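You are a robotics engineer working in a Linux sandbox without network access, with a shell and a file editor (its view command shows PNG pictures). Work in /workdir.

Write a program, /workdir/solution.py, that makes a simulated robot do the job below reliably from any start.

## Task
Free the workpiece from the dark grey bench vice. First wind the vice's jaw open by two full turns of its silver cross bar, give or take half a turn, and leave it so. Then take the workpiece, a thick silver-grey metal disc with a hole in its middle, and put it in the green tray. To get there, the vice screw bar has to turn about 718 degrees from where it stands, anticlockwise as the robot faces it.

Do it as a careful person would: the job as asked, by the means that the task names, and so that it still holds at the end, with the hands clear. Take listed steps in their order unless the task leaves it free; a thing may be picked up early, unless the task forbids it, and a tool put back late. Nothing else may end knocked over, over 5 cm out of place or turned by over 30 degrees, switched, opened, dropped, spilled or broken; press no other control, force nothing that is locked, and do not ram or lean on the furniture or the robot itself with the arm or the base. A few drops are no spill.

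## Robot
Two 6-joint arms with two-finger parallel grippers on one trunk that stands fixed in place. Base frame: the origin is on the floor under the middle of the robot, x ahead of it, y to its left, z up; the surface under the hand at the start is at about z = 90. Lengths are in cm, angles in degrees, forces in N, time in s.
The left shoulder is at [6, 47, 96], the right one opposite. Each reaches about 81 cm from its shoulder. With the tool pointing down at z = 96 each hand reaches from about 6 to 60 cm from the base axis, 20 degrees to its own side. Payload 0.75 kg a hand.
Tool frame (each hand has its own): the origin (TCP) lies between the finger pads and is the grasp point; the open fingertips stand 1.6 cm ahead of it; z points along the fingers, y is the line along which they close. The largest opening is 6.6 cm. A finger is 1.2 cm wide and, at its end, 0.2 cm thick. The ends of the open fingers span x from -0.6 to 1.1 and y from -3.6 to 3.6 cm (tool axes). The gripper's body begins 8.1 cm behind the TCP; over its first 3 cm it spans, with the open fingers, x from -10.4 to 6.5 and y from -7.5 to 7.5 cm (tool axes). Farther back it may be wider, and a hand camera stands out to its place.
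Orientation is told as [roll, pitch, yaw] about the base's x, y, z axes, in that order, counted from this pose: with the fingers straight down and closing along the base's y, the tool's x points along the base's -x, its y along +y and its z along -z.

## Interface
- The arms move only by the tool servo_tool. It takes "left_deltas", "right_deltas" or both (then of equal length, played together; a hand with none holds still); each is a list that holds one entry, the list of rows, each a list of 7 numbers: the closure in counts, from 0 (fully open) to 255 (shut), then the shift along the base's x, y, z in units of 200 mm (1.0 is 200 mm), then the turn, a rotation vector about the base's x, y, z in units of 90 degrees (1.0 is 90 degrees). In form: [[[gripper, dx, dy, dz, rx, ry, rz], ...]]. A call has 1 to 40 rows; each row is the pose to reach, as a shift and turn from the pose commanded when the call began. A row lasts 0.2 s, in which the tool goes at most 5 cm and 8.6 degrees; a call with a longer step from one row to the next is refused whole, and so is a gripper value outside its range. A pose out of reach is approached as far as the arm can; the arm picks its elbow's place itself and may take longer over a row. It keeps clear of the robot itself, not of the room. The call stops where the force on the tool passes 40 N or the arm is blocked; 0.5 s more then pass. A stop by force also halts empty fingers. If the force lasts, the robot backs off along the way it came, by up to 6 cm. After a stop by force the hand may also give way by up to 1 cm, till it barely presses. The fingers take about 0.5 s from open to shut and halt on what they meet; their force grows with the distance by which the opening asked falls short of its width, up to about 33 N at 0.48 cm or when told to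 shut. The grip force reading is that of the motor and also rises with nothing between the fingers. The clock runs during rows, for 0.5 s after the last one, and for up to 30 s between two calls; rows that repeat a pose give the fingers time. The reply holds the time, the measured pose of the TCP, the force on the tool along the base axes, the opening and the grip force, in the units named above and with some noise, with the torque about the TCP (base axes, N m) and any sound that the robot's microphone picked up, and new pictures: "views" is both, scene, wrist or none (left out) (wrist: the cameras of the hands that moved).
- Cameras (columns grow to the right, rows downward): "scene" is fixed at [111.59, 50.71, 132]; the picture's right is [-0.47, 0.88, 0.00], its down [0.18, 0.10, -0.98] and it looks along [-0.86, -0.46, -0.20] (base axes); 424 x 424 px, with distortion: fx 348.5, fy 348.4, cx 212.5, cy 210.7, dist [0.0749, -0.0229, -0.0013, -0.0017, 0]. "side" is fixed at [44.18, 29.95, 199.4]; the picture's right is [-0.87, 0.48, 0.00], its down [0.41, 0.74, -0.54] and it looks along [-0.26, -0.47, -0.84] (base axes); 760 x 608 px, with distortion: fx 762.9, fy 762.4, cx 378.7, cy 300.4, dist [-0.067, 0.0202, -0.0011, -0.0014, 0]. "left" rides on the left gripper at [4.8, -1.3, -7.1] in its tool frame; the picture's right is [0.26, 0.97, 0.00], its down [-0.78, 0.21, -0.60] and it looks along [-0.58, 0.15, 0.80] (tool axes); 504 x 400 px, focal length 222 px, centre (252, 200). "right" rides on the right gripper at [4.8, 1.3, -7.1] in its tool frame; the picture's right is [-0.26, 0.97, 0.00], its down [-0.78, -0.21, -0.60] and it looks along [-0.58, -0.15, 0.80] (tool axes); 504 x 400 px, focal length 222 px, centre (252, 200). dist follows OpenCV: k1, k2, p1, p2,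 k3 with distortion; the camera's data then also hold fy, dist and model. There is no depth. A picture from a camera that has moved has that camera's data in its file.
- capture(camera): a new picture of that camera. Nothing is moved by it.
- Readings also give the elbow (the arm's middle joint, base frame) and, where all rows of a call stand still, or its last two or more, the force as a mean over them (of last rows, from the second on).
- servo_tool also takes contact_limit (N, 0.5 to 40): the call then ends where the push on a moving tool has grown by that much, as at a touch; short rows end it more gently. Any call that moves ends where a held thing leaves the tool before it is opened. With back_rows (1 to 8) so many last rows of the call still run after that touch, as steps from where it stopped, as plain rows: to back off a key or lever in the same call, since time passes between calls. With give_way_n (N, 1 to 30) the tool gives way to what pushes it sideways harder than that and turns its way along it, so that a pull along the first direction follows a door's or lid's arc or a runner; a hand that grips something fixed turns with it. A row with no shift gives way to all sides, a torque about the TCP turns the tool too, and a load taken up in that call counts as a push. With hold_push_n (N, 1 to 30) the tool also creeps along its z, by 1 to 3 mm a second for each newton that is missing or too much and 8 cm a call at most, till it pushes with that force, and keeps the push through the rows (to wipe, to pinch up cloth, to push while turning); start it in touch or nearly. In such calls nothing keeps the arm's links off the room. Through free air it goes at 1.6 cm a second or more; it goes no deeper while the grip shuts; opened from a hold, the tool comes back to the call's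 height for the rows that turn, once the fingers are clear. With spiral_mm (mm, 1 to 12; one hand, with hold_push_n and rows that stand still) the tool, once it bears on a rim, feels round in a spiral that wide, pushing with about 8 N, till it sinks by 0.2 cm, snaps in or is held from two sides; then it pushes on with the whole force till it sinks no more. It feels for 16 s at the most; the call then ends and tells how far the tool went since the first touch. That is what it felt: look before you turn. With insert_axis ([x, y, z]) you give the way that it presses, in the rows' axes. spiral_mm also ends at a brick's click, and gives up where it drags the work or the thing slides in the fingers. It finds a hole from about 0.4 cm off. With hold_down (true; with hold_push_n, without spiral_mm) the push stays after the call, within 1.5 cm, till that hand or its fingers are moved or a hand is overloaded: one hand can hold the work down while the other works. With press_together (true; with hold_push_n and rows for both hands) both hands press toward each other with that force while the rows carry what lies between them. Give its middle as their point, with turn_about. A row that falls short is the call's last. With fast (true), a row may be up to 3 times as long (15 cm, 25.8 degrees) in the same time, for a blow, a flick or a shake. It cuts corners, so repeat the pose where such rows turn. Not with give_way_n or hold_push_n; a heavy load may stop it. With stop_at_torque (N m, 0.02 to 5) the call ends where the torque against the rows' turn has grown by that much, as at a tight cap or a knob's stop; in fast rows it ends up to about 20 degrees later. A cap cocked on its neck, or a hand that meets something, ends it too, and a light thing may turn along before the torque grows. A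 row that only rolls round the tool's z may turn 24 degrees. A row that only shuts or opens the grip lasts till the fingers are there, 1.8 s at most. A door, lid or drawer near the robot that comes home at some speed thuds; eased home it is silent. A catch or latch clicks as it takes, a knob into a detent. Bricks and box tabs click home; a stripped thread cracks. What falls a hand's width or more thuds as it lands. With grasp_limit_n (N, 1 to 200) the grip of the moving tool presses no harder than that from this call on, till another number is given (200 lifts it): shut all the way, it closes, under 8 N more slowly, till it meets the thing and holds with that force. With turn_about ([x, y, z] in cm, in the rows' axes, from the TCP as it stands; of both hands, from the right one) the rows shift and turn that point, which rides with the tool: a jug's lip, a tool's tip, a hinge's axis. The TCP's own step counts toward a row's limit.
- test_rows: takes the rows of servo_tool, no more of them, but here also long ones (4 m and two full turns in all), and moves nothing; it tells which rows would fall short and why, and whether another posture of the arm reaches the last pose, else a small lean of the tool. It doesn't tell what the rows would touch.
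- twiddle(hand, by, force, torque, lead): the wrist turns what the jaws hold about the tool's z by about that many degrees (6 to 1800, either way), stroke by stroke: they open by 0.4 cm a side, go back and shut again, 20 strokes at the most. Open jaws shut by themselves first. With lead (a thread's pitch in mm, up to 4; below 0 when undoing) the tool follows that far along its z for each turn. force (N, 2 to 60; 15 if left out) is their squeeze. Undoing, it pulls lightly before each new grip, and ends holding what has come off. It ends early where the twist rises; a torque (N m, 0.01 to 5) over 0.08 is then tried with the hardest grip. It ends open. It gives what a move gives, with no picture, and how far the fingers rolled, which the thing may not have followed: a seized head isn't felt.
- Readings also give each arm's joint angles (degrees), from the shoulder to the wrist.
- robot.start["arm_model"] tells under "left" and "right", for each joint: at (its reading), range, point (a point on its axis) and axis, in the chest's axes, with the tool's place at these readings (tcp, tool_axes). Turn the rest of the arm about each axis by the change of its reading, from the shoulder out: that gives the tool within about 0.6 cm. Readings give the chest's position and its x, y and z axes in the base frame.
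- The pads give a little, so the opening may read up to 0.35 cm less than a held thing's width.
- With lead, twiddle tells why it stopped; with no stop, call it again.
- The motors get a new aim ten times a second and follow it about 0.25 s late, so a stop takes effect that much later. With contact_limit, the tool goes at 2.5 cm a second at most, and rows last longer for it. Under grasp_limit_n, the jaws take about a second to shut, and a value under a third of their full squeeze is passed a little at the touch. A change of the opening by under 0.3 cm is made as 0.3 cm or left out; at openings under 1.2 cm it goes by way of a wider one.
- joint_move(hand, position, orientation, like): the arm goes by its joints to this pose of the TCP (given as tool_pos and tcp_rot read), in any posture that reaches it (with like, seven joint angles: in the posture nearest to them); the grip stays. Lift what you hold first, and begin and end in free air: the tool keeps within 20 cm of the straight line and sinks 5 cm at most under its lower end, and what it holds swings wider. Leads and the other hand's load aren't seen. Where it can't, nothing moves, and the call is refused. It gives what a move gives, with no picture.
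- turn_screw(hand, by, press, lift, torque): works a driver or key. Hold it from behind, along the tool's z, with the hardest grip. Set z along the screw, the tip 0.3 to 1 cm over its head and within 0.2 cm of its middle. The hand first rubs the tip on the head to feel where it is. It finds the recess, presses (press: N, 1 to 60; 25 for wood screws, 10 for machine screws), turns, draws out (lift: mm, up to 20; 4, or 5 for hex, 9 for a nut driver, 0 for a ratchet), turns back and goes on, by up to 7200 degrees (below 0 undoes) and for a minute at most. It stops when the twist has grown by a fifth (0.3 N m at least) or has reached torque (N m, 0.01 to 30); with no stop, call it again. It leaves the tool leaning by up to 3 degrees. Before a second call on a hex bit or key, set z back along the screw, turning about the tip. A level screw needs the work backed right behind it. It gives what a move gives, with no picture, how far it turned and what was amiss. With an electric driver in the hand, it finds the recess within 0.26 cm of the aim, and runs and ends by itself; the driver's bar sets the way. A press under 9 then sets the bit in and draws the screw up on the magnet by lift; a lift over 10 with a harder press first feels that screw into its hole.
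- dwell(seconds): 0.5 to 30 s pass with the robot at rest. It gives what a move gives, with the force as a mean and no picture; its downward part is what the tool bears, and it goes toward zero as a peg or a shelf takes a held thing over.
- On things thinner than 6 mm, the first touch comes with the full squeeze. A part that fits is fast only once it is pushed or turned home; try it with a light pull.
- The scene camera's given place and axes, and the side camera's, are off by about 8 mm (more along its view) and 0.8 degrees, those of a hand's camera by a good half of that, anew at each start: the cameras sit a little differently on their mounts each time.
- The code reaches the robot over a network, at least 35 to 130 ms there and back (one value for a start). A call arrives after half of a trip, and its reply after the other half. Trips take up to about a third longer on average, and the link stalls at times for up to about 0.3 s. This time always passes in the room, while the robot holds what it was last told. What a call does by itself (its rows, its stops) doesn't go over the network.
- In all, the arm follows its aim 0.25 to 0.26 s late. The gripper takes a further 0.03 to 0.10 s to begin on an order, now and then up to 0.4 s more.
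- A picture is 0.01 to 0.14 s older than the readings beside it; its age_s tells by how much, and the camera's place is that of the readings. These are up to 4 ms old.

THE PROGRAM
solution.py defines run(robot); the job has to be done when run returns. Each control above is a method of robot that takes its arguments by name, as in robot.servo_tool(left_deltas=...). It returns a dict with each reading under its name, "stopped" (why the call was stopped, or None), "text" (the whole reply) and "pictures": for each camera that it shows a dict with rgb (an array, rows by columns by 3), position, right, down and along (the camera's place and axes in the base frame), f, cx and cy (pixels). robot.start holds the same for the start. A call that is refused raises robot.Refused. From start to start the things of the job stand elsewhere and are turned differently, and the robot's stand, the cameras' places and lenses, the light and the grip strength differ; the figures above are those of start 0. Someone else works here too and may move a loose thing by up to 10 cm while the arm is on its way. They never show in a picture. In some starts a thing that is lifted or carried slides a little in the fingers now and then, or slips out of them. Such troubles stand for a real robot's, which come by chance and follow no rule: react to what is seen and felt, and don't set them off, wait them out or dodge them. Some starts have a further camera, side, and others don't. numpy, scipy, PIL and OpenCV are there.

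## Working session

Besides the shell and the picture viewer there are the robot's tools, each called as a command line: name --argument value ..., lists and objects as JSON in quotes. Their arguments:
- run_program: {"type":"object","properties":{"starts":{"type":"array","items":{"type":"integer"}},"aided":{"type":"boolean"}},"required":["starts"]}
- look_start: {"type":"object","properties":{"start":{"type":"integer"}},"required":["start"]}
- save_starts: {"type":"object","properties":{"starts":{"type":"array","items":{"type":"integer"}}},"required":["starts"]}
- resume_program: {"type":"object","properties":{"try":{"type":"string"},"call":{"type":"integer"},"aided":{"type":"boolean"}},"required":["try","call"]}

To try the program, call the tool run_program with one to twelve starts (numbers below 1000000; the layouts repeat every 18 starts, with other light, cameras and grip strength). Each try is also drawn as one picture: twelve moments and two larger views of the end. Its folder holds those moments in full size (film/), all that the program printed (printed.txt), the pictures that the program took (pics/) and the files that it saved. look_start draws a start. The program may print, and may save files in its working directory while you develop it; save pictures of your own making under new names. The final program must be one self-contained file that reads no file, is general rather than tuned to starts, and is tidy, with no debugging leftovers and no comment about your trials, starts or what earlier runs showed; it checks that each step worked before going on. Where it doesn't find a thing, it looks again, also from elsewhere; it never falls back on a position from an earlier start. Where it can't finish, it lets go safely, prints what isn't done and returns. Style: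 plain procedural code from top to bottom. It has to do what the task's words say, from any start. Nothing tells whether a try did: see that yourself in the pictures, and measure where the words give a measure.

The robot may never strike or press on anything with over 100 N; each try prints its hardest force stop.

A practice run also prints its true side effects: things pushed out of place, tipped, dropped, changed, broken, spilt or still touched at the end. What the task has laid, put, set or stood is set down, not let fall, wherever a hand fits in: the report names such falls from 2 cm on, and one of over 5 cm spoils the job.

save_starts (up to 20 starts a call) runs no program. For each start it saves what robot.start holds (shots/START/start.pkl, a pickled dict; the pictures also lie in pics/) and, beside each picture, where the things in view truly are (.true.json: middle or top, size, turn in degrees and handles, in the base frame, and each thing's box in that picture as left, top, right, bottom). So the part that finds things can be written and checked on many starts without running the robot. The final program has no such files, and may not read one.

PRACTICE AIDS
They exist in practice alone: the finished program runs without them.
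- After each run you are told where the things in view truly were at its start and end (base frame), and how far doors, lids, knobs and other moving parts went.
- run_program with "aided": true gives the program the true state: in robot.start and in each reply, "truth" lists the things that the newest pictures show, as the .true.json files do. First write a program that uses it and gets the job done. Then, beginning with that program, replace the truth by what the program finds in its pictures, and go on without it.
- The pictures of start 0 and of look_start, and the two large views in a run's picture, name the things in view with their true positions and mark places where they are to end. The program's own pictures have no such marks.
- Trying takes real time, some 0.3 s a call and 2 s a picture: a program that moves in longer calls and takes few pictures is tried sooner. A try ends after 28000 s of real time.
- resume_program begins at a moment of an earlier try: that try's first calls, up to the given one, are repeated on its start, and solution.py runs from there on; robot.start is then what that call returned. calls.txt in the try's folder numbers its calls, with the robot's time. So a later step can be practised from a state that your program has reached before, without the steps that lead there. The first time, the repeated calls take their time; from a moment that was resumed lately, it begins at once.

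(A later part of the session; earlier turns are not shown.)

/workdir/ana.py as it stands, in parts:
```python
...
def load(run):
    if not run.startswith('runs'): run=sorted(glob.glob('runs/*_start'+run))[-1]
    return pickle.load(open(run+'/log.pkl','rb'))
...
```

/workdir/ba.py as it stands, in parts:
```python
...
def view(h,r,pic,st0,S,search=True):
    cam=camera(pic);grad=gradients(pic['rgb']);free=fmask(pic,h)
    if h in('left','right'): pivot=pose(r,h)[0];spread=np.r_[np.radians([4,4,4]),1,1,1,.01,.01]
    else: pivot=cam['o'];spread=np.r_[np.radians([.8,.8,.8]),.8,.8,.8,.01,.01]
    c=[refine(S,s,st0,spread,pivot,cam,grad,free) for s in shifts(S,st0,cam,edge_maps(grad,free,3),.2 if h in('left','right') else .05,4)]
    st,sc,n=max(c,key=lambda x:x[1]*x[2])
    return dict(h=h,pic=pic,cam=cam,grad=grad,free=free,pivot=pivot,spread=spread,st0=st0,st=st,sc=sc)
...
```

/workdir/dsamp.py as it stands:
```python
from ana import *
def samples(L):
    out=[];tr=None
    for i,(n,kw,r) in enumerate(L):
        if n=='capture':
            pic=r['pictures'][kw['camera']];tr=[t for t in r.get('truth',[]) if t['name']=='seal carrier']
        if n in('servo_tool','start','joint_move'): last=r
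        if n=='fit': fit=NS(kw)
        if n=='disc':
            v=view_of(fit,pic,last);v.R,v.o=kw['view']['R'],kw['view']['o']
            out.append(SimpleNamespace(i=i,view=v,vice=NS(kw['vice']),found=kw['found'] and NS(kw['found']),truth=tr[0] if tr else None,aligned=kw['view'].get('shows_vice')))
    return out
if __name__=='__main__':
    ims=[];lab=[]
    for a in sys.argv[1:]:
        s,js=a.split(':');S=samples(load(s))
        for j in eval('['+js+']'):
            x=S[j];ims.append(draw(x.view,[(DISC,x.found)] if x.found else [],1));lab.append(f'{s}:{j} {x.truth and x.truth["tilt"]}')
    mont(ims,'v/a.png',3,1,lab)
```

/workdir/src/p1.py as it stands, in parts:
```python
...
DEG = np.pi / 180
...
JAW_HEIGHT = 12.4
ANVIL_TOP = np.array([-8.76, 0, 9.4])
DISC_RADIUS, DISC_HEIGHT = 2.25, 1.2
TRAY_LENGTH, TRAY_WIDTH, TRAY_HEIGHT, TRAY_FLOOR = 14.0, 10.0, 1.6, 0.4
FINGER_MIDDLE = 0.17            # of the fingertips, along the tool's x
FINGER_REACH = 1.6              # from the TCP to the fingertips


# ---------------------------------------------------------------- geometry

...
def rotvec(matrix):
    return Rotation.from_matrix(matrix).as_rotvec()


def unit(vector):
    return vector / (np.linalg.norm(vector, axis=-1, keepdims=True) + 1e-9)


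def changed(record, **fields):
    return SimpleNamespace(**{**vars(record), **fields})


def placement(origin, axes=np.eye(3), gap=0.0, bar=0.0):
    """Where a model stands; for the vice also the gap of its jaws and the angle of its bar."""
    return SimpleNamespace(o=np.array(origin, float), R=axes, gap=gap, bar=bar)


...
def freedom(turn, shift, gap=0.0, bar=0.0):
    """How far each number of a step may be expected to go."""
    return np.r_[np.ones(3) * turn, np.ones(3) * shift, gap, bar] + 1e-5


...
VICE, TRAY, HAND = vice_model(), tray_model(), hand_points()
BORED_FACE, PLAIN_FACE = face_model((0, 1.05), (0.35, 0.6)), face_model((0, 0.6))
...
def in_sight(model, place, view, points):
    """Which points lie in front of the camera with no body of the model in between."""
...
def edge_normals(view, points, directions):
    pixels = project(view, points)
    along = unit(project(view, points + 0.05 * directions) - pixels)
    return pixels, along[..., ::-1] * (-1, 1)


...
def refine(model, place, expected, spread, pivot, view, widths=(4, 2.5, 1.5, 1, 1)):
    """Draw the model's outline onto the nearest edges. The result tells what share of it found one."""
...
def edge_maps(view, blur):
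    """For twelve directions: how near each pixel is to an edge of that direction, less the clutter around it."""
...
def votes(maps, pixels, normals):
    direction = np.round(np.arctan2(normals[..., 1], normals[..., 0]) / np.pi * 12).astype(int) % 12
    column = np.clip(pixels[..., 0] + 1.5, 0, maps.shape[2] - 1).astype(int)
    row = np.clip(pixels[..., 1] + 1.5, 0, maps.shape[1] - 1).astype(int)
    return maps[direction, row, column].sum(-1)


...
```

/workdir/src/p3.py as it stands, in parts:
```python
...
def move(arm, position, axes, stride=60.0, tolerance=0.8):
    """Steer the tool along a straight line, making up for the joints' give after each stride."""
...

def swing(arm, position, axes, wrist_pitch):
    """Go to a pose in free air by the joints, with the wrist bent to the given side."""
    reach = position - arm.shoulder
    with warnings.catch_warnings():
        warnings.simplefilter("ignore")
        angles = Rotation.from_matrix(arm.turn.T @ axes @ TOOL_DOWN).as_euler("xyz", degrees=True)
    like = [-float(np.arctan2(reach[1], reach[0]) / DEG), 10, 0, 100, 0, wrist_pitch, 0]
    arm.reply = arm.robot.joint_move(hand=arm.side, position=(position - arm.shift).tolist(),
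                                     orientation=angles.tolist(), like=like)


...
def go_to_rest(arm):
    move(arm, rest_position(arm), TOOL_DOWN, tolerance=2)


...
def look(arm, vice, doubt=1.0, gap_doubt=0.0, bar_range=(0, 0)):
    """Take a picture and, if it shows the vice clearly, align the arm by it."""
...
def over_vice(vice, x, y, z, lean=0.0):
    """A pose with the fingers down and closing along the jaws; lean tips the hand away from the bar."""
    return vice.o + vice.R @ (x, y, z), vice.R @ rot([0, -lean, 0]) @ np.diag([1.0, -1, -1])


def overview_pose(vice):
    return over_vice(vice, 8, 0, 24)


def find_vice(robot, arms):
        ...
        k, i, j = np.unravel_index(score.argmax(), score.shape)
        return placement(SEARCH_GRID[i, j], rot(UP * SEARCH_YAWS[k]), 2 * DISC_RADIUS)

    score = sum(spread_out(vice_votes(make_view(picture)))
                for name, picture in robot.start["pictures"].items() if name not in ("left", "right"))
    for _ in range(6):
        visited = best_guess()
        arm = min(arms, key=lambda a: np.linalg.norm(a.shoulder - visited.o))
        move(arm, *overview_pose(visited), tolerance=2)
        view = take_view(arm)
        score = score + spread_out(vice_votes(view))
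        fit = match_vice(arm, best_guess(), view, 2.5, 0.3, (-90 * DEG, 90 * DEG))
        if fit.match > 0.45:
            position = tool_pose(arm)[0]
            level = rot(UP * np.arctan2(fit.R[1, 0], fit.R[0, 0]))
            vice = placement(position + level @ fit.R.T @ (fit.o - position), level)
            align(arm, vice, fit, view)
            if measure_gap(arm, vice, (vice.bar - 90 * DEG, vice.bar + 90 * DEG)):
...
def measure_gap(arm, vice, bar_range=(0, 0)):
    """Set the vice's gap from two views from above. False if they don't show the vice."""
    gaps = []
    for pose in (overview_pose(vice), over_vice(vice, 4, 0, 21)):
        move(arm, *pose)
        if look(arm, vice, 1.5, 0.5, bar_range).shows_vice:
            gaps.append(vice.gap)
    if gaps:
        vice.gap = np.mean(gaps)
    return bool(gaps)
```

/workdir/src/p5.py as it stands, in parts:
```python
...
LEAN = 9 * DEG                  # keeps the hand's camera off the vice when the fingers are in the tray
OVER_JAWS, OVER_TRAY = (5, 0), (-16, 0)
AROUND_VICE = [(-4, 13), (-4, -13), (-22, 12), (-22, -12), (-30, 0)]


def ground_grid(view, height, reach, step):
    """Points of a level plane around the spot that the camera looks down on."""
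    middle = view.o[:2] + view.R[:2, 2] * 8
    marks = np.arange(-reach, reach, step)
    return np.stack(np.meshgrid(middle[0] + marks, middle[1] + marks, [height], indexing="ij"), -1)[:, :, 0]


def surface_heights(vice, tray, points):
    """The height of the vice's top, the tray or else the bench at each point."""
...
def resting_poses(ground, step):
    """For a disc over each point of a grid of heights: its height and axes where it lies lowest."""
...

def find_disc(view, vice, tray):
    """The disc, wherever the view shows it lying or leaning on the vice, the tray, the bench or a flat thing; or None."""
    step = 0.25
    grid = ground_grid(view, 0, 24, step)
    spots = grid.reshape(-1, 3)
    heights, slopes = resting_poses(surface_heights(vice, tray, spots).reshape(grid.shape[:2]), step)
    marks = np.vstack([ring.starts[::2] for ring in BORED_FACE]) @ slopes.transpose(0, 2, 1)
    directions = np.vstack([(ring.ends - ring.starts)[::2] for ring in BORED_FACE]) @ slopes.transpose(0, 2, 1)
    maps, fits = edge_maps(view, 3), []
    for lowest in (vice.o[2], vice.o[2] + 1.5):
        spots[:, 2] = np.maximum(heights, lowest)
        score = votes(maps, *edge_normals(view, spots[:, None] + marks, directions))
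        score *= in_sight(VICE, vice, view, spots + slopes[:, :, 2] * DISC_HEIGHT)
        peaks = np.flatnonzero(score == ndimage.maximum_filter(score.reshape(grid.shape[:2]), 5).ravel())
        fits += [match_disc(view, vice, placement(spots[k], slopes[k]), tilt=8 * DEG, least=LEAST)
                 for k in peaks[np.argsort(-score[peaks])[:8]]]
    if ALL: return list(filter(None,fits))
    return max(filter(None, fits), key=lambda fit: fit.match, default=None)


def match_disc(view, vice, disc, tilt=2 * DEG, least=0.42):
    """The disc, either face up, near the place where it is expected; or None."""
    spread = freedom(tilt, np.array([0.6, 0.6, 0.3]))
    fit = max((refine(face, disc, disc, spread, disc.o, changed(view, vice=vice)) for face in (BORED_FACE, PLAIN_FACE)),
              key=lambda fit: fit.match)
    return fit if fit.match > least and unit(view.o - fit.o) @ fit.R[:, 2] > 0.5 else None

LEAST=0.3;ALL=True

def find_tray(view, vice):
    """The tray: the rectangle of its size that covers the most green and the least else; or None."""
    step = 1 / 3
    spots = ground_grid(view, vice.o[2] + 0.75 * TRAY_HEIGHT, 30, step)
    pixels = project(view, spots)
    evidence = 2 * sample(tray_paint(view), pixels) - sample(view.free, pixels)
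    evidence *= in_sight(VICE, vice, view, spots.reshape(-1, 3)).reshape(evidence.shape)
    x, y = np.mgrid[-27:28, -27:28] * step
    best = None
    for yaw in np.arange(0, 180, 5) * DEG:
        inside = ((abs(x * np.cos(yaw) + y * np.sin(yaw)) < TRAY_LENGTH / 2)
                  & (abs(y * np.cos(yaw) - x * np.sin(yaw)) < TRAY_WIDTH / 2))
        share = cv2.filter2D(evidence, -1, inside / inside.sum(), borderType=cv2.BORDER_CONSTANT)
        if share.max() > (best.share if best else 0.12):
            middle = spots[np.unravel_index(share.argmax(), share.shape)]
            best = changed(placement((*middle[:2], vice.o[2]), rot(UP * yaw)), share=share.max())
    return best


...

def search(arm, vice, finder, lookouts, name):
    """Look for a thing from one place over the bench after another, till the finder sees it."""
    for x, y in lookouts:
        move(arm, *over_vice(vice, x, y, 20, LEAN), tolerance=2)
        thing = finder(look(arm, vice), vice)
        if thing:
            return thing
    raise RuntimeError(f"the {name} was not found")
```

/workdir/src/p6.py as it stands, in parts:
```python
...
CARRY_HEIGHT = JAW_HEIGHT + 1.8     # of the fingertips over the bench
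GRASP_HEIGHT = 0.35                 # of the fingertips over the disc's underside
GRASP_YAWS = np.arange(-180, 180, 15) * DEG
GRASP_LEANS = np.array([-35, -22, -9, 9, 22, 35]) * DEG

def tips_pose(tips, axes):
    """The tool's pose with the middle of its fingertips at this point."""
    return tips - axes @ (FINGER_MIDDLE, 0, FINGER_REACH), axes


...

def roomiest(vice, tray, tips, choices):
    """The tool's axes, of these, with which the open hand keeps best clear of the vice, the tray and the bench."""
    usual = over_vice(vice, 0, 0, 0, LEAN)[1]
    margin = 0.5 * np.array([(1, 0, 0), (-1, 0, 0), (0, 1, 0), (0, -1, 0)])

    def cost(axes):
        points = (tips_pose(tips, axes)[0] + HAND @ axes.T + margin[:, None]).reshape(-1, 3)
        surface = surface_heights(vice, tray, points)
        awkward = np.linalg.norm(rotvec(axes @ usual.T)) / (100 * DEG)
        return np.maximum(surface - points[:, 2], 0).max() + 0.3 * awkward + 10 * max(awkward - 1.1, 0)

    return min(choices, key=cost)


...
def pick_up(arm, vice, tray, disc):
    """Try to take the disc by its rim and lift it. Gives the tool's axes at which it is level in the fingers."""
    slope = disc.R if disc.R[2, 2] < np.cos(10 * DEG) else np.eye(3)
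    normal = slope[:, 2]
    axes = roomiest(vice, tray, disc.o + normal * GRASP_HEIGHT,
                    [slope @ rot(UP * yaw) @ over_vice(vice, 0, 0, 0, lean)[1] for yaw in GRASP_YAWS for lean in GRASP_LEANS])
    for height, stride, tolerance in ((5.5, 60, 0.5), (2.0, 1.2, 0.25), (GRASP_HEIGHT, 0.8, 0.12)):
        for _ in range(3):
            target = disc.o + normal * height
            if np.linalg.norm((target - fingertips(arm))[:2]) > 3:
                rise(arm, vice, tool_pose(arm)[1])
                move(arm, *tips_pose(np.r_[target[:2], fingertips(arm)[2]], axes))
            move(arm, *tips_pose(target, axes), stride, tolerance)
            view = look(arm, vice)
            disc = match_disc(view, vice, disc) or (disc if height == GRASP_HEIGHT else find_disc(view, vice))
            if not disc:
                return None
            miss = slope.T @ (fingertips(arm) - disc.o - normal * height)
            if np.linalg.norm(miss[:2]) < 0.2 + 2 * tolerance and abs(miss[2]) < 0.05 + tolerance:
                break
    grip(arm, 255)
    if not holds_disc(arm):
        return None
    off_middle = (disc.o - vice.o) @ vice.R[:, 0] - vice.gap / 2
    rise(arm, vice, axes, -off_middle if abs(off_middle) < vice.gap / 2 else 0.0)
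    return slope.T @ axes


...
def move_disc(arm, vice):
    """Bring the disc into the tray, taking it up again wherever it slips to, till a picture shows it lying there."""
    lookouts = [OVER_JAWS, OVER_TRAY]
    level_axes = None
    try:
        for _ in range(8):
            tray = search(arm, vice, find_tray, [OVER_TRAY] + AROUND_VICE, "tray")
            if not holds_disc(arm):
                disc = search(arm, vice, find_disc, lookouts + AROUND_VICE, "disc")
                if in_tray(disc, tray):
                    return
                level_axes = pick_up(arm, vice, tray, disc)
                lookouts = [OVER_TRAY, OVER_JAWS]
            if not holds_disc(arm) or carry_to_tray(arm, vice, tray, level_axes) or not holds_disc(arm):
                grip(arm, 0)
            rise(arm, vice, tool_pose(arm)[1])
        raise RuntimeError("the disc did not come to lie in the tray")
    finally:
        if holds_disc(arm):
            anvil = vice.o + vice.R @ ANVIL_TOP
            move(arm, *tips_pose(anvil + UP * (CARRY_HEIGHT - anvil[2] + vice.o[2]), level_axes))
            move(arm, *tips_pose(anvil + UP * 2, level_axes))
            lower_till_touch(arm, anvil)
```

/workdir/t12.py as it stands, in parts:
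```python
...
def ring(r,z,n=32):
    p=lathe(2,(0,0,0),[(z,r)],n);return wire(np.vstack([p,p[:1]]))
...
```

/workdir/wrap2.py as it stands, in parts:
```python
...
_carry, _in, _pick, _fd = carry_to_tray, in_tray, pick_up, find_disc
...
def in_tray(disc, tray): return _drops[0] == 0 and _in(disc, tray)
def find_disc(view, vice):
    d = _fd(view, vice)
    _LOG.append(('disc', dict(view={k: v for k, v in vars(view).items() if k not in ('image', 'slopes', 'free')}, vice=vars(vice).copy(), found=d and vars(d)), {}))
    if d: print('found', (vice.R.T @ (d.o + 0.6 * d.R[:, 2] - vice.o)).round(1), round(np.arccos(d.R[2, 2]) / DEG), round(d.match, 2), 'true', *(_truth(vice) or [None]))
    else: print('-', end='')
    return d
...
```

```bash
cd /workdir && python3 - <<'E'
p=open('src/p1.py').read()
p=p.replace("ANVIL_TOP = np.array([-8.76, 0, 9.4])\n","ANVIL_TOP = np.array([-8.76, 0, 9.4])\nBOLT_HEADS = np.array([(x, y, 1.8) for x in (-9.1, -2.1) for y in (-6.5, 6.5)])\n")
p=p.replace("FINGER_REACH = 1.6              # from the TCP to the fingertips\n","""FINGER_REACH = 1.6              # from the TCP to the fingertips
HAND_LENGTH = 20.0              # from the wrist to the TCP
ARM_REACH = 56.5                # from the shoulder to the wrist, with the elbow still a little bent
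""")
open('src/p1.py','w').write(p)

p=open('src/p3.py').read()
p=p.replace('''def swing(arm''','''def overreach(arm, position, axes):
    return max(np.linalg.norm(position - HAND_LENGTH * axes[:, 2] - arm.shoulder) - ARM_REACH, 0.0)


def move_near(arm, position, axes, tolerance=2.0):
    """Go to the pose in free air, or as near to it at that height as the arm reaches with ease."""
    for _ in range(4):
        position = position + overreach(arm, position, axes) * unit((arm.shoulder - position) * (1, 1, 0))
    move(arm, position, axes, tolerance=tolerance)


def swing(arm''')
p=p.replace("""        move(arm, *overview_pose(visited), tolerance=2)
""","""        for other in arms:
            if other is not arm:
                go_to_rest(other)
        move_near(arm, *overview_pose(visited))
""")
p=p.replace("""        move(arm, *pose)
        if look""","""        move_near(arm, *pose, tolerance=0.8)
        if look""")
open('src/p3.py','w').write(p)

p=open('src/p5.py').read()
p=p.replace('''OVER_JAWS, OVER_TRAY = (5, 0), (-16, 0)
AROUND_VICE = [(-4, 13), (-4, -13), (-22, 12), (-22, -12), (-30, 0)]
''','''# Lookouts: the place of the tool in the vice's axes and its lean.
OVER_JAWS, OVER_ANVIL, OVER_TRAY = (5, 0, LEAN), (-14, 0, -15 * DEG), (-16, 0, LEAN)
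AROUND_VICE = [(-8, 12, -10 * DEG), (-8, -13, -10 * DEG), (-20, -13, LEAN), (-28, 0, LEAN), (-20, 10, LEAN)]
''')
old=p[p.index('def find_disc'):p.index('def find_tray')]
new='''def find_disc(view, vice, tray):
    """The disc, wherever the view shows it lying or leaning on the vice, the tray, the bench or a flat thing; or None."""
    step = 0.25
    grid = ground_grid(view, 0, 24, step)
    spots = grid.reshape(-1, 3)
    heights, slopes = resting_poses(surface_heights(vice, tray, spots).reshape(grid.shape[:2]), step)
    marks = np.vstack([ring.starts[::2] for ring in BORED_FACE]) @ slopes.transpose(0, 2, 1)
    directions = np.vstack([(ring.ends - ring.starts)[::2] for ring in BORED_FACE]) @ slopes.transpose(0, 2, 1)
    maps, fits = edge_maps(view, 3), []
    for lowest in (vice.o[2], vice.o[2] + 1.5):
        spots[:, 2] = np.maximum(heights, lowest)
        score = votes(maps, *edge_normals(view, spots[:, None] + marks, directions))
        score *= in_sight(VICE, vice, view, spots + slopes[:, :, 2] * DISC_HEIGHT)
        peaks = np.flatnonzero(score == ndimage.maximum_filter(score.reshape(grid.shape[:2]), 5).ravel())
        fits += [match_disc(view, vice, placement(spots[k], slopes[k]), 8 * DEG, 0.52)
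                 for k in peaks[np.argsort(-score[peaks])[:8]]]
    return clearest(fit for fit in fits if fit and not is_bolt(view, vice, fit))


def match_disc(view, vice, disc, tilt=2 * DEG, least=0.42):
    """The disc, either face up, near the place where it is expected; or None."""
    spread = freedom(tilt, np.array([0.6, 0.6, 0.3]))
    fit = clearest(refine(face, disc, disc, spread, disc.o, changed(view, vice=vice)) for face in (BORED_FACE, PLAIN_FACE))
    return fit if fit.match > least and fit.merit > 10 and unit(view.o - fit.o) @ fit.R[:, 2] > 0.5 else None


def clearest(fits):
    return max(filter(None, fits), key=lambda fit: fit.match, default=None)


def is_bolt(view, vice, disc):
    """Whether what looks like the disc's hole is one of the bolts in the vice's foot."""
    sight = unit(disc.o + disc.R[:, 2] * DISC_HEIGHT - view.o)
    return np.linalg.norm(np.cross(vice.o + BOLT_HEADS @ vice.R.T - view.o, sight), axis=1).min() < 0.8


'''
p=p.replace(old,new)
old=p[p.index('def search'):]
new='''def search(arm, vice, name, lookouts, finder, *known):
    """Look for a thing from one lookout after another, till the finder sees it."""
    for x, y, lean in lookouts:
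        move_near(arm, *over_vice(vice, x, y, 20, lean))
        thing = finder(look(arm, vice), vice, *known)
        if thing:
            return thing
    raise RuntimeError(f"the {name} was not found")
'''
p=p.replace(old,new)
open('src/p5.py','w').write(p)

p=open('src/p6.py').read()
p=p.replace("[-35, -22, -9, 9, 22, 35]","[-22, -9, 9, 22, 35]")
p=p.replace('''def roomiest(vice, tray, tips, choices):
    """The tool's axes, of these, with which the open hand keeps best clear of the vice, the tray and the bench."""''','''def roomiest(arm, vice, tray, tips, choices):
    """Of these axes for the tool, those that are easy to reach and keep the open hand clear of vice, tray and bench."""''')
p=p.replace('''        surface = surface_heights(vice, tray, points)
        awkward = np.linalg.norm(rotvec(axes @ usual.T)) / (100 * DEG)
        return np.maximum(surface - points[:, 2], 0).max() + 0.3 * awkward + 10 * max(awkward - 1.1, 0)
''','''        overlap = np.maximum(surface_heights(vice, tray, points) - points[:, 2], 0).max()
        stretch = overreach(arm, *tips_pose(np.r_[tips[:2], vice.o[2] + CARRY_HEIGHT], axes))
        awkward = np.linalg.norm(rotvec(axes @ usual.T)) / (100 * DEG)
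        return overlap + 0.1 * stretch + 0.3 * awkward + 10 * max(awkward - 1.1, 0)
''')
p=p.replace("roomiest(vice, tray,","roomiest(arm, vice, tray,")
p=p.replace('''            disc = match_disc(view, vice, disc) or (disc if height == GRASP_HEIGHT else find_disc(view, vice))
            if not disc:
                return None
''','''            seen = match_disc(view, vice, disc)
            if height == GRASP_HEIGHT:
                disc = seen or disc
            else:
                disc = seen if seen and seen.match > 0.62 else clearest([seen, find_disc(view, vice, tray)])
            if not disc:
                return None
''')
p=p.replace('search(arm, vice, find_tray, [OVER_TRAY] + AROUND_VICE, "tray")','search(arm, vice, "tray", [OVER_TRAY] + AROUND_VICE, find_tray)')
p=p.replace('search(arm, vice, find_disc, lookouts + AROUND_VICE, "disc")','search(arm, vice, "disc", lookouts + AROUND_VICE, find_disc, tray)')
p=p.replace("lookouts = [OVER_JAWS, OVER_TRAY]","lookouts = [OVER_JAWS, OVER_ANVIL, OVER_TRAY]").replace("lookouts = [OVER_TRAY, OVER_JAWS]","lookouts = [OVER_TRAY, OVER_ANVIL, OVER_JAWS]")
open('src/p6.py','w').write(p)
p=open('wrap2.py').read()
p=p.replace("roomiest(vice,","roomiest(arm, vice,").replace("def find_disc(view, vice):\n    d = _fd(view, vice)","def find_disc(view, vice, tray):\n    d = _fd(view, vice, tray)")
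open('wrap2.py','w').write(p)
E
./mk.sh True && cat wrap2.py >> solution.py; cat src/p6.py | sed -n 25,90p
```

```text
1013 solution.py
def roomiest(arm, vice, tray, tips, choices):
    """Of these axes for the tool, those that are easy to reach and keep the open hand clear of vice, tray and bench."""
    usual = over_vice(vice, 0, 0, 0, LEAN)[1]
    margin = 0.5 * np.array([(1, 0, 0), (-1, 0, 0), (0, 1, 0), (0, -1, 0)])

    def cost(axes):
        points = (tips_pose(tips, axes)[0] + HAND @ axes.T + margin[:, None]).reshape(-1, 3)
        overlap = np.maximum(surface_heights(vice, tray, points) - points[:, 2], 0).max()
        stretch = overreach(arm, *tips_pose(np.r_[tips[:2], vice.o[2] + CARRY_HEIGHT], axes))
        awkward = np.linalg.norm(rotvec(axes @ usual.T)) / (100 * DEG)
        return overlap + 0.1 * stretch + 0.3 * awkward + 10 * max(awkward - 1.1, 0)

    return min(choices, key=cost)


def rise(arm, vice, axes, aside=0.0):
    """Lift the fingertips to where they clear the jaws, going aside along the screw on the way."""
    tips = fingertips(arm) + aside * vice.R[:, 0]
    move(arm, *tips_pose(np.r_[tips[:2], max(tips[2], vice.o[2] + CARRY_HEIGHT)], axes), stride=1.5)


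def pick_up(arm, vice, tray, disc):
    """Try to take the disc by its rim and lift it. Gives the tool's axes at which it is level in the fingers."""
    slope = disc.R if disc.R[2, 2] < np.cos(10 * DEG) else np.eye(3)
    normal = slope[:, 2]
    axes = roomiest(arm, vice, tray, disc.o + normal * GRASP_HEIGHT,
                    [slope @ rot(UP * yaw) @ over_vice(vice, 0, 0, 0, lean)[1] for yaw in GRASP_YAWS for lean in GRASP_LEANS])
    for height, stride, tolerance in ((5.5, 60, 0.5), (2.0, 1.2, 0.25), (GRASP_HEIGHT, 0.8, 0.12)):
        for _ in range(3):
            target = disc.o + normal * height
            if np.linalg.norm((target - fingertips(arm))[:2]) > 3:
                rise(arm, vice, tool_pose(arm)[1])
                move(arm, *tips_pose(np.r_[target[:2], fingertips(arm)[2]], axes))
            move(arm, *tips_pose(target, axes), stride, tolerance)
            view = look(arm, vice)
            seen = match_disc(view, vice, disc)
            if height == GRASP_HEIGHT:
                disc = seen or disc
            else:
                disc = seen if seen and seen.match > 0.62 else clearest([seen, find_disc(view, vice, tray)])
            if not disc:
                return None
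            miss = slope.T @ (fingertips(arm) - disc.o - normal * height)
            if np.linalg.norm(miss[:2]) < 0.2 + 2 * tolerance and abs(miss[2]) < 0.05 + tolerance:
                break
    grip(arm, 255)
    if not holds_disc(arm):
        return None
    off_middle = (disc.o - vice.o) @ vice.R[:, 0] - vice.gap / 2
    rise(arm, vice, axes, -off_middle if abs(off_middle) < vice.gap / 2 else 0.0)
    return slope.T @ axes


def lower_till_touch(arm, spot):
    """Feel down to the spot: the disc has touched when the tool stays behind its steps and the force rises."""
    behind, free_force = 0.0, np.inf
    for _ in range(14):
        before = fingertips(arm)
        if not servo(arm, np.r_[0.5 * (spot - before)[:2], -0.35]) or not holds_disc(arm):
            return
        behind = max(0.0, behind + 0.3 - (before - fingertips(arm))[2])
        force = reading(arm, "contact_force")[2]
        if behind == 0:
            free_force = force
        pressed = behind > 0.6 or (behind > 0.2 and force > free_force + 8)
        if pressed and fingertips(arm)[2] < spot[2] + 1.2:
```

run_program --starts '[101,102,103,106,108,109]' --aided true

```text
start 101: the program ran to its end; ended at 310 s after 224 calls; force stops 0; side effects: none; picture: runs/011_start101/film.png
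truly, at the start (base frame, cm): vice screw bar middle [26.1, -14.8, 95.8], turned to 2701.7 degrees (shut 0.0, open 4680.0); seal carrier middle [32.6, -22.0, 99.3], turned -135.0 degrees; green weighing tray middle [46.0, -36.1, 90.8], turned -135.0 degrees; vice jaw middle [31.7, -20.4, 97.3], slid to 4.5 (shut 0.0, open 8.0); ink pad middle [54.8, -51.2, 90.8], turned -135.0 degrees
truly, at the end (base frame, cm): vice screw bar middle [25.3, -14.0, 95.8], turned to 3420.3 degrees (shut 0.0, open 4680.0); seal carrier middle [32.7, -21.7, 100.9], turned -138.0 degrees; green weighing tray middle [46.0, -36.1, 90.8], turned -135.0 degrees; ink pad middle [54.8, -51.2, 90.8], turned -135.0 degrees; vice jaw middle [30.9, -19.5, 97.3], slid to 5.7 (shut 0.0, open 8.0); rubber stamp middle [65.1, -62.2, 93.9], turned -125.0 degrees; job card middle [68.6, -44.5, 90.0], turned -131.0 degrees
truly, parts that move: vice screw bar turns from 0 (shut) to 4680 (open) degrees: 2701.7 at the start, 2701.7 to 3420.3 on the way, 3420.3 at the end; vice jaw slides from 0 (shut) to 80 (open) mm: 45 at the start, 45 to 57 on the way, 57 at the end
The bar has turned by 719 degrees, the jaw by 1.20 cm.
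found [3.4 0.5 9.2] 2 0.79 true [3.5 0.3 8.9] 0
DROP at -12.2 found [-9.6  0.8 10.2] 2 0.72 true [-10.2   0.4   9.9] 0
DROP at -0.5 --------Stopped: the disc was not found. Not done: putting the disc in the tray.

start 102: the program ran to its end; ended at 264 s after 186 calls; force stops 0; side effects: none; picture: runs/011_start102/film.png
truly, at the start (base frame, cm): vice screw bar middle [19.1, -14.8, 95.8], turned to 2701.7 degrees (shut 0.0, open 4680.0); seal carrier middle [25.5, -22.0, 99.3], turned -135.0 degrees; green weighing tray middle [38.9, -36.1, 90.8], turned -135.0 degrees; vice jaw middle [24.6, -20.4, 97.3], slid to 4.5 (shut 0.0, open 8.0); ink pad middle [47.7, -51.2, 90.8], turned -135.0 degrees
truly, at the end (base frame, cm): vice screw bar middle [18.2, -14.0, 95.8], turned to 3420.4 degrees (shut 0.0, open 4680.0); seal carrier middle [24.7, -21.3, 99.2], turned -133.0 degrees; green weighing tray middle [38.9, -36.1, 90.8], turned -135.0 degrees; ink pad middle [47.7, -51.2, 90.8], turned -135.0 degrees; vice jaw middle [23.8, -19.6, 97.3], slid to 5.7 (shut 0.0, open 8.0); job card middle [61.5, -44.5, 90.0], turned -131.0 degrees; rubber stamp middle [58.0, -62.2, 93.9], turned -125.0 degrees
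truly, parts that move: vice screw bar turns from 0 (shut) to 4680 (open) degrees: 2701.7 at the start, 2701.7 to 3420.4 on the way, 3420.4 at the end; vice jaw slides from 0 (shut) to 80 (open) mm: 45 at the start, 45 to 57 on the way, 57 at the end
The bar has turned by 719 degrees, the jaw by 1.20 cm.
found [3.4 0.5 9.2] 2 0.79 true [3.3 0.2 8.8] 0
DROP at -1.8 --------Stopped: the disc was not found. Not done: putting the disc in the tray.

start 103: the program ran to its end; ended at 354 s after 251 calls; force stops 0; side effects: none; picture: runs/011_start103/film.png
truly, at the start (base frame, cm): vice screw bar middle [19.1, -0.7, 95.8], turned to 2701.7 degrees (shut 0.0, open 4680.0); seal carrier middle [25.5, -7.9, 99.3], turned -135.0 degrees; green weighing tray middle [38.9, -21.9, 90.8], turned -135.0 degrees; vice jaw middle [24.6, -6.3, 97.3], slid to 4.5 (shut 0.0, open 8.0); ink pad middle [47.7, -37.1, 90.8], turned -135.0 degrees; job card middle [61.5, -30.4, 90.0], turned -131.0 degrees
truly, at the end (base frame, cm): vice screw bar middle [18.2, 0.2, 95.8], turned to 3420.3 degrees (shut 0.0, open 4680.0); seal carrier middle [32.9, -15.0, 100.2], turned -125.0 degrees; green weighing tray middle [38.9, -21.9, 90.8], turned -135.0 degrees; ink pad middle [47.7, -37.1, 90.8], turned -135.0 degrees; rubber stamp middle [58.0, -48.1, 93.9], turned -125.0 degrees; vice jaw middle [23.8, -5.4, 97.3], slid to 5.7 (shut 0.0, open 8.0); job card middle [61.5, -30.4, 90.0], turned -131.0 degrees
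truly, parts that move: vice screw bar turns from 0 (shut) to 4680 (open) degrees: 2701.7 at the start, 2701.7 to 3420.3 on the way, 3420.3 at the end; vice jaw slides from 0 (shut) to 80 (open) mm: 45 at the start, 45 to 57 on the way, 57 at the end; tester lever turns from 0 (shut) to 36 (open) degrees: -0 at the start, -0 to -0 on the way, -0 at the end
The bar has turned by 719 degrees, the jaw by 1.19 cm.
found [3.5 0.5 9.2] 2 0.75 true [3.8 0.6 9.2] 0
STOP 213 stopped in row 1 (right hand): the held thing left the tool; the commanded pose is now the measured 
pick failed 214
--found [3.5 1.2 9.2] 2 0.78 true [3.8 1.3 9.2] 0
DROP at -12.2 found [-9.7  1.1 10.1] 2 0.76 true [-9.3  0.9 10.2] 0
DROP at -8.0 --------Stopped: the disc was not found. Not done: putting the disc in the tray.

start 106: the program ran to its end; ended at 315 s after 270 calls; force stops 0; side effects: none; picture: runs/011_start106/film.png
truly, at the start (base frame, cm): vice screw bar middle [26.1, -14.8, 95.8], turned to 2701.7 degrees (shut 0.0, open 4680.0); seal carrier middle [32.6, -22.0, 99.3], turned -135.0 degrees; green weighing tray middle [46.0, -36.1, 90.8], turned -135.0 degrees; vice jaw middle [31.7, -20.4, 97.3], slid to 4.5 (shut 0.0, open 8.0); ink pad middle [54.8, -51.2, 90.8], turned -135.0 degrees
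truly, at the end (base frame, cm): vice screw bar middle [25.3, -14.0, 95.8], turned to 3420.6 degrees (shut 0.0, open 4680.0); seal carrier middle [46.7, -36.4, 91.0], turned -126.0 degrees; green weighing tray middle [46.0, -36.0, 90.8], turned -135.0 degrees; vice jaw middle [30.9, -19.6, 97.3], slid to 5.7 (shut 0.0, open 8.0); ink pad middle [54.8, -51.2, 90.8], turned -135.0 degrees
truly, parts that move: vice screw bar turns from 0 (shut) to 4680 (open) degrees: 2701.7 at the start, 2701.7 to 3420.6 on the way, 3420.6 at the end; vice jaw slides from 0 (shut) to 80 (open) mm: 45 at the start, 45 to 57 on the way, 57 at the end
The bar has turned by 719 degrees, the jaw by 1.19 cm.
found [3.4 0.5 9.2] 1 0.8 true [2.6 1.2 9.1] 0
DROP at -8.8 found [-8.2  0.3 10. ] 0 0.68 true [-9.   1.  10.1] 0
found [-8.2  0.3 10.1] 2 0.61 true [-9.   1.  10.1] 0
DROP at -3.8 found [-8.5  1.  10. ] 2 0.74 true [-9.2  1.7 10.1] 0
DROP at -9.4 found [-8.7  0.8 10. ] 2 0.7 true [-9.4  1.4 10.1] 0
found [-17.5   0.7   1. ] 1 0.88 true [-18.7   1.4   0.9] 0
The disc lies in the tray.

start 108: the program ran to its end; ended at 345 s after 284 calls; force stops 0; side effects: none; picture: runs/011_start108/film.png
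truly, at the start (base frame, cm): vice screw bar middle [22.6, -18.4, 95.8], turned to 2701.7 degrees (shut 0.0, open 4680.0); seal carrier middle [29.1, -25.5, 99.3], turned -135.0 degrees; green weighing tray middle [42.4, -39.6, 90.8], turned -135.0 degrees; vice jaw middle [28.2, -23.9, 97.3], slid to 4.5 (shut 0.0, open 8.0); ink pad middle [51.2, -54.8, 90.8], turned -135.0 degrees; job card middle [65.1, -48.1, 90.0], turned -131.0 degrees
truly, at the end (base frame, cm): vice screw bar middle [21.8, -17.5, 95.8], turned to 3420.6 degrees (shut 0.0, open 4680.0); seal carrier middle [43.3, -41.1, 91.0], turned -130.0 degrees; green weighing tray middle [43.0, -40.1, 90.8], turned -135.0 degrees; vice jaw middle [27.3, -23.1, 97.3], slid to 5.7 (shut 0.0, open 8.0); ink pad middle [51.2, -54.8, 90.8], turned -135.0 degrees; rubber stamp middle [61.5, -65.8, 93.9], turned -125.0 degrees; job card middle [65.1, -48.1, 90.0], turned -131.0 degrees
truly, parts that move: vice screw bar turns from 0 (shut) to 4680 (open) degrees: 2701.7 at the start, 2701.7 to 3420.6 on the way, 3420.6 at the end; vice jaw slides from 0 (shut) to 80 (open) mm: 45 at the start, 45 to 57 on the way, 57 at the end
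The bar has turned by 719 degrees, the jaw by 1.19 cm.
found [3.4 0.5 9.2] 1 0.56 true [3.7 0.5 9. ] 0
found [3.4 0.5 9.2] 1 0.6 true [3.7 0.5 9. ] 0
DROP at -4.3 found [-8.9  0.8 10.1] 3 0.71 true [-8.7  0.5 10. ] 0
DROP at -10.1 found [-18.4   0.6   1. ] 1 0.91 true [-18.4   0.4   0.8] 0
found [-17.6   1.    0.7] 1 0.7 true [-18.4   0.4   0.8] 0
DROP at 1.1 --found [ 2.6 -0.   9.2] 2 0.79 true [ 2.7 -0.1  9. ] 0
found [ 2.6 -0.1  9.3] 5 0.64 true [ 2.7 -0.1  9. ] 0
found [-18.6   1.3   1. ] 1 0.9 true [-18.6   1.1   0.8] 0
The disc lies in the tray.

start 109: the program ran to its end; ended at 471 s after 380 calls; force stops 0; side effects: none; picture: runs/011_start109/film.png
truly, at the start (base frame, cm): vice screw bar middle [19.1, -7.8, 95.8], turned to 2701.7 degrees (shut 0.0, open 4680.0); seal carrier middle [25.5, -14.9, 99.3], turned -135.0 degrees; green weighing tray middle [38.9, -29.0, 90.8], turned -135.0 degrees; ink pad middle [47.7, -44.2, 90.8], turned -135.0 degrees; vice jaw middle [24.6, -13.3, 97.3], slid to 4.5 (shut 0.0, open 8.0); rubber stamp middle [58.0, -55.2, 93.9], turned -125.0 degrees; job card middle [61.5, -37.5, 90.0], turned -131.0 degrees
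truly, at the end (base frame, cm): vice screw bar middle [18.2, -6.9, 95.8], turned to 3423.5 degrees (shut 0.0, open 4680.0); seal carrier middle [38.4, -30.4, 91.0], turned -92.0 degrees; green weighing tray middle [37.8, -30.1, 90.8], turned -135.0 degrees; ink pad middle [47.7, -44.2, 90.8], turned -135.0 degrees; rubber stamp middle [58.0, -55.2, 93.9], turned -125.0 degrees; vice jaw middle [23.8, -12.5, 97.3], slid to 5.71 (shut 0.0, open 8.0); job card middle [61.5, -37.5, 90.0], turned -131.0 degrees
truly, parts that move: vice screw bar turns from 0 (shut) to 4680 (open) degrees: 2701.7 at the start, 2701.7 to 3423.5 on the way, 3423.5 at the end; vice jaw slides from 0 (shut) to 80 (open) mm: 45 at the start, 45 to 57.1 on the way, 57.1 at the end
The bar has turned by 722 degrees, the jaw by 1.19 cm.
found [3.4 0.5 9.2] 1 0.77 true [3.5 0.2 9.3] 0
DROP at -13.9 found [-19.6   1.2   2.1] 2 0.94 true [-19.9  -0.5   1.1] 180
-pick failed 245
found [-19.7   1.2   1.9] 31 0.83 true [-19.9  -0.5   1.1] 180
found [-18.5   1.7   0.7] 10 0.65 true [-19.9  -0.5   1.1] 180
-DROP at -14.6 found [-14.4  -0.3   2.1] 12 0.84 true [-14.5  -1.7   1.7] 16
STOP 335 stopped in row 1 (right hand): the held thing left the tool; the commanded pose is now the measured 
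pick failed 336
found [-14.8  -1.1   1. ] 0 0.96 true [-15.   -2.8   1.1] 0
STOP 368 stopped in row 1 (right hand): the held thing left the tool; the commanded pose is now the measured 
pick failed 369
found [-14.9  -0.5   1. ] 1 0.95 true [-15.1  -2.2   1.1] 0
DROP at -9.2 found [-8.9  0.  10.2] 4 0.55 true [-8.7 -1.1 10.3] 0
found [-8.9 -0.  10.1] 1 0.61 true [-8.7 -1.1 10.3] 0
found [-8.9  0.  10. ] 2 0.6 true [-8.7 -1.1 10.3] 0
found [-17.4   2.3   1. ] 1 0.88 true [-17.7   0.6   1.1] 0
The disc lies in the tray.
```

```bash
cd /workdir && sed -i 's/(DISC,x.found)/(BORED_FACE,x.found)/' dsamp.py && python3 - <<'E'
from dsamp import *
for s in (101,102,103,109):
    S=samples(load(str(s)))
    print(s,[(j,x.truth and x.truth['tilt'],'F' if x.found else '-') for j,x in enumerate(S)])
E
python3 dsamp.py 101:4,5 102:3,4 103:5,6 109:1,3,4
```

```text
101 [(0, 0, 'F'), (1, 0, 'F'), (2, 90, '-'), (3, 90, '-'), (4, 90, '-'), (5, 90, '-'), (6, 90, '-'), (7, 90, '-'), (8, 90, '-'), (9, 90, '-')]
102 [(0, 0, 'F'), (1, 180, '-'), (2, 180, '-'), (3, 180, '-'), (4, 180, '-'), (5, 180, '-'), (6, 180, '-'), (7, 180, '-'), (8, 180, '-')]
103 [(0, 0, 'F'), (1, 0, '-'), (2, 0, '-'), (3, 0, 'F'), (4, 0, 'F'), (5, 0, '-'), (6, 0, '-'), (7, 0, '-'), (8, 0, '-'), (9, 0, '-'), (10, 0, '-'), (11, 0, '-'), (12, 0, '-')]
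109 [(0, 0, 'F'), (1, 180, 'F'), (2, 180, '-'), (3, 180, 'F'), (4, 180, 'F'), (5, 180, '-'), (6, 16, 'F'), (7, 0, 'F'), (8, 0, 'F'), (9, 0, 'F'), (10, 0, 'F'), (11, 0, 'F'), (12, 0, 'F')]
```

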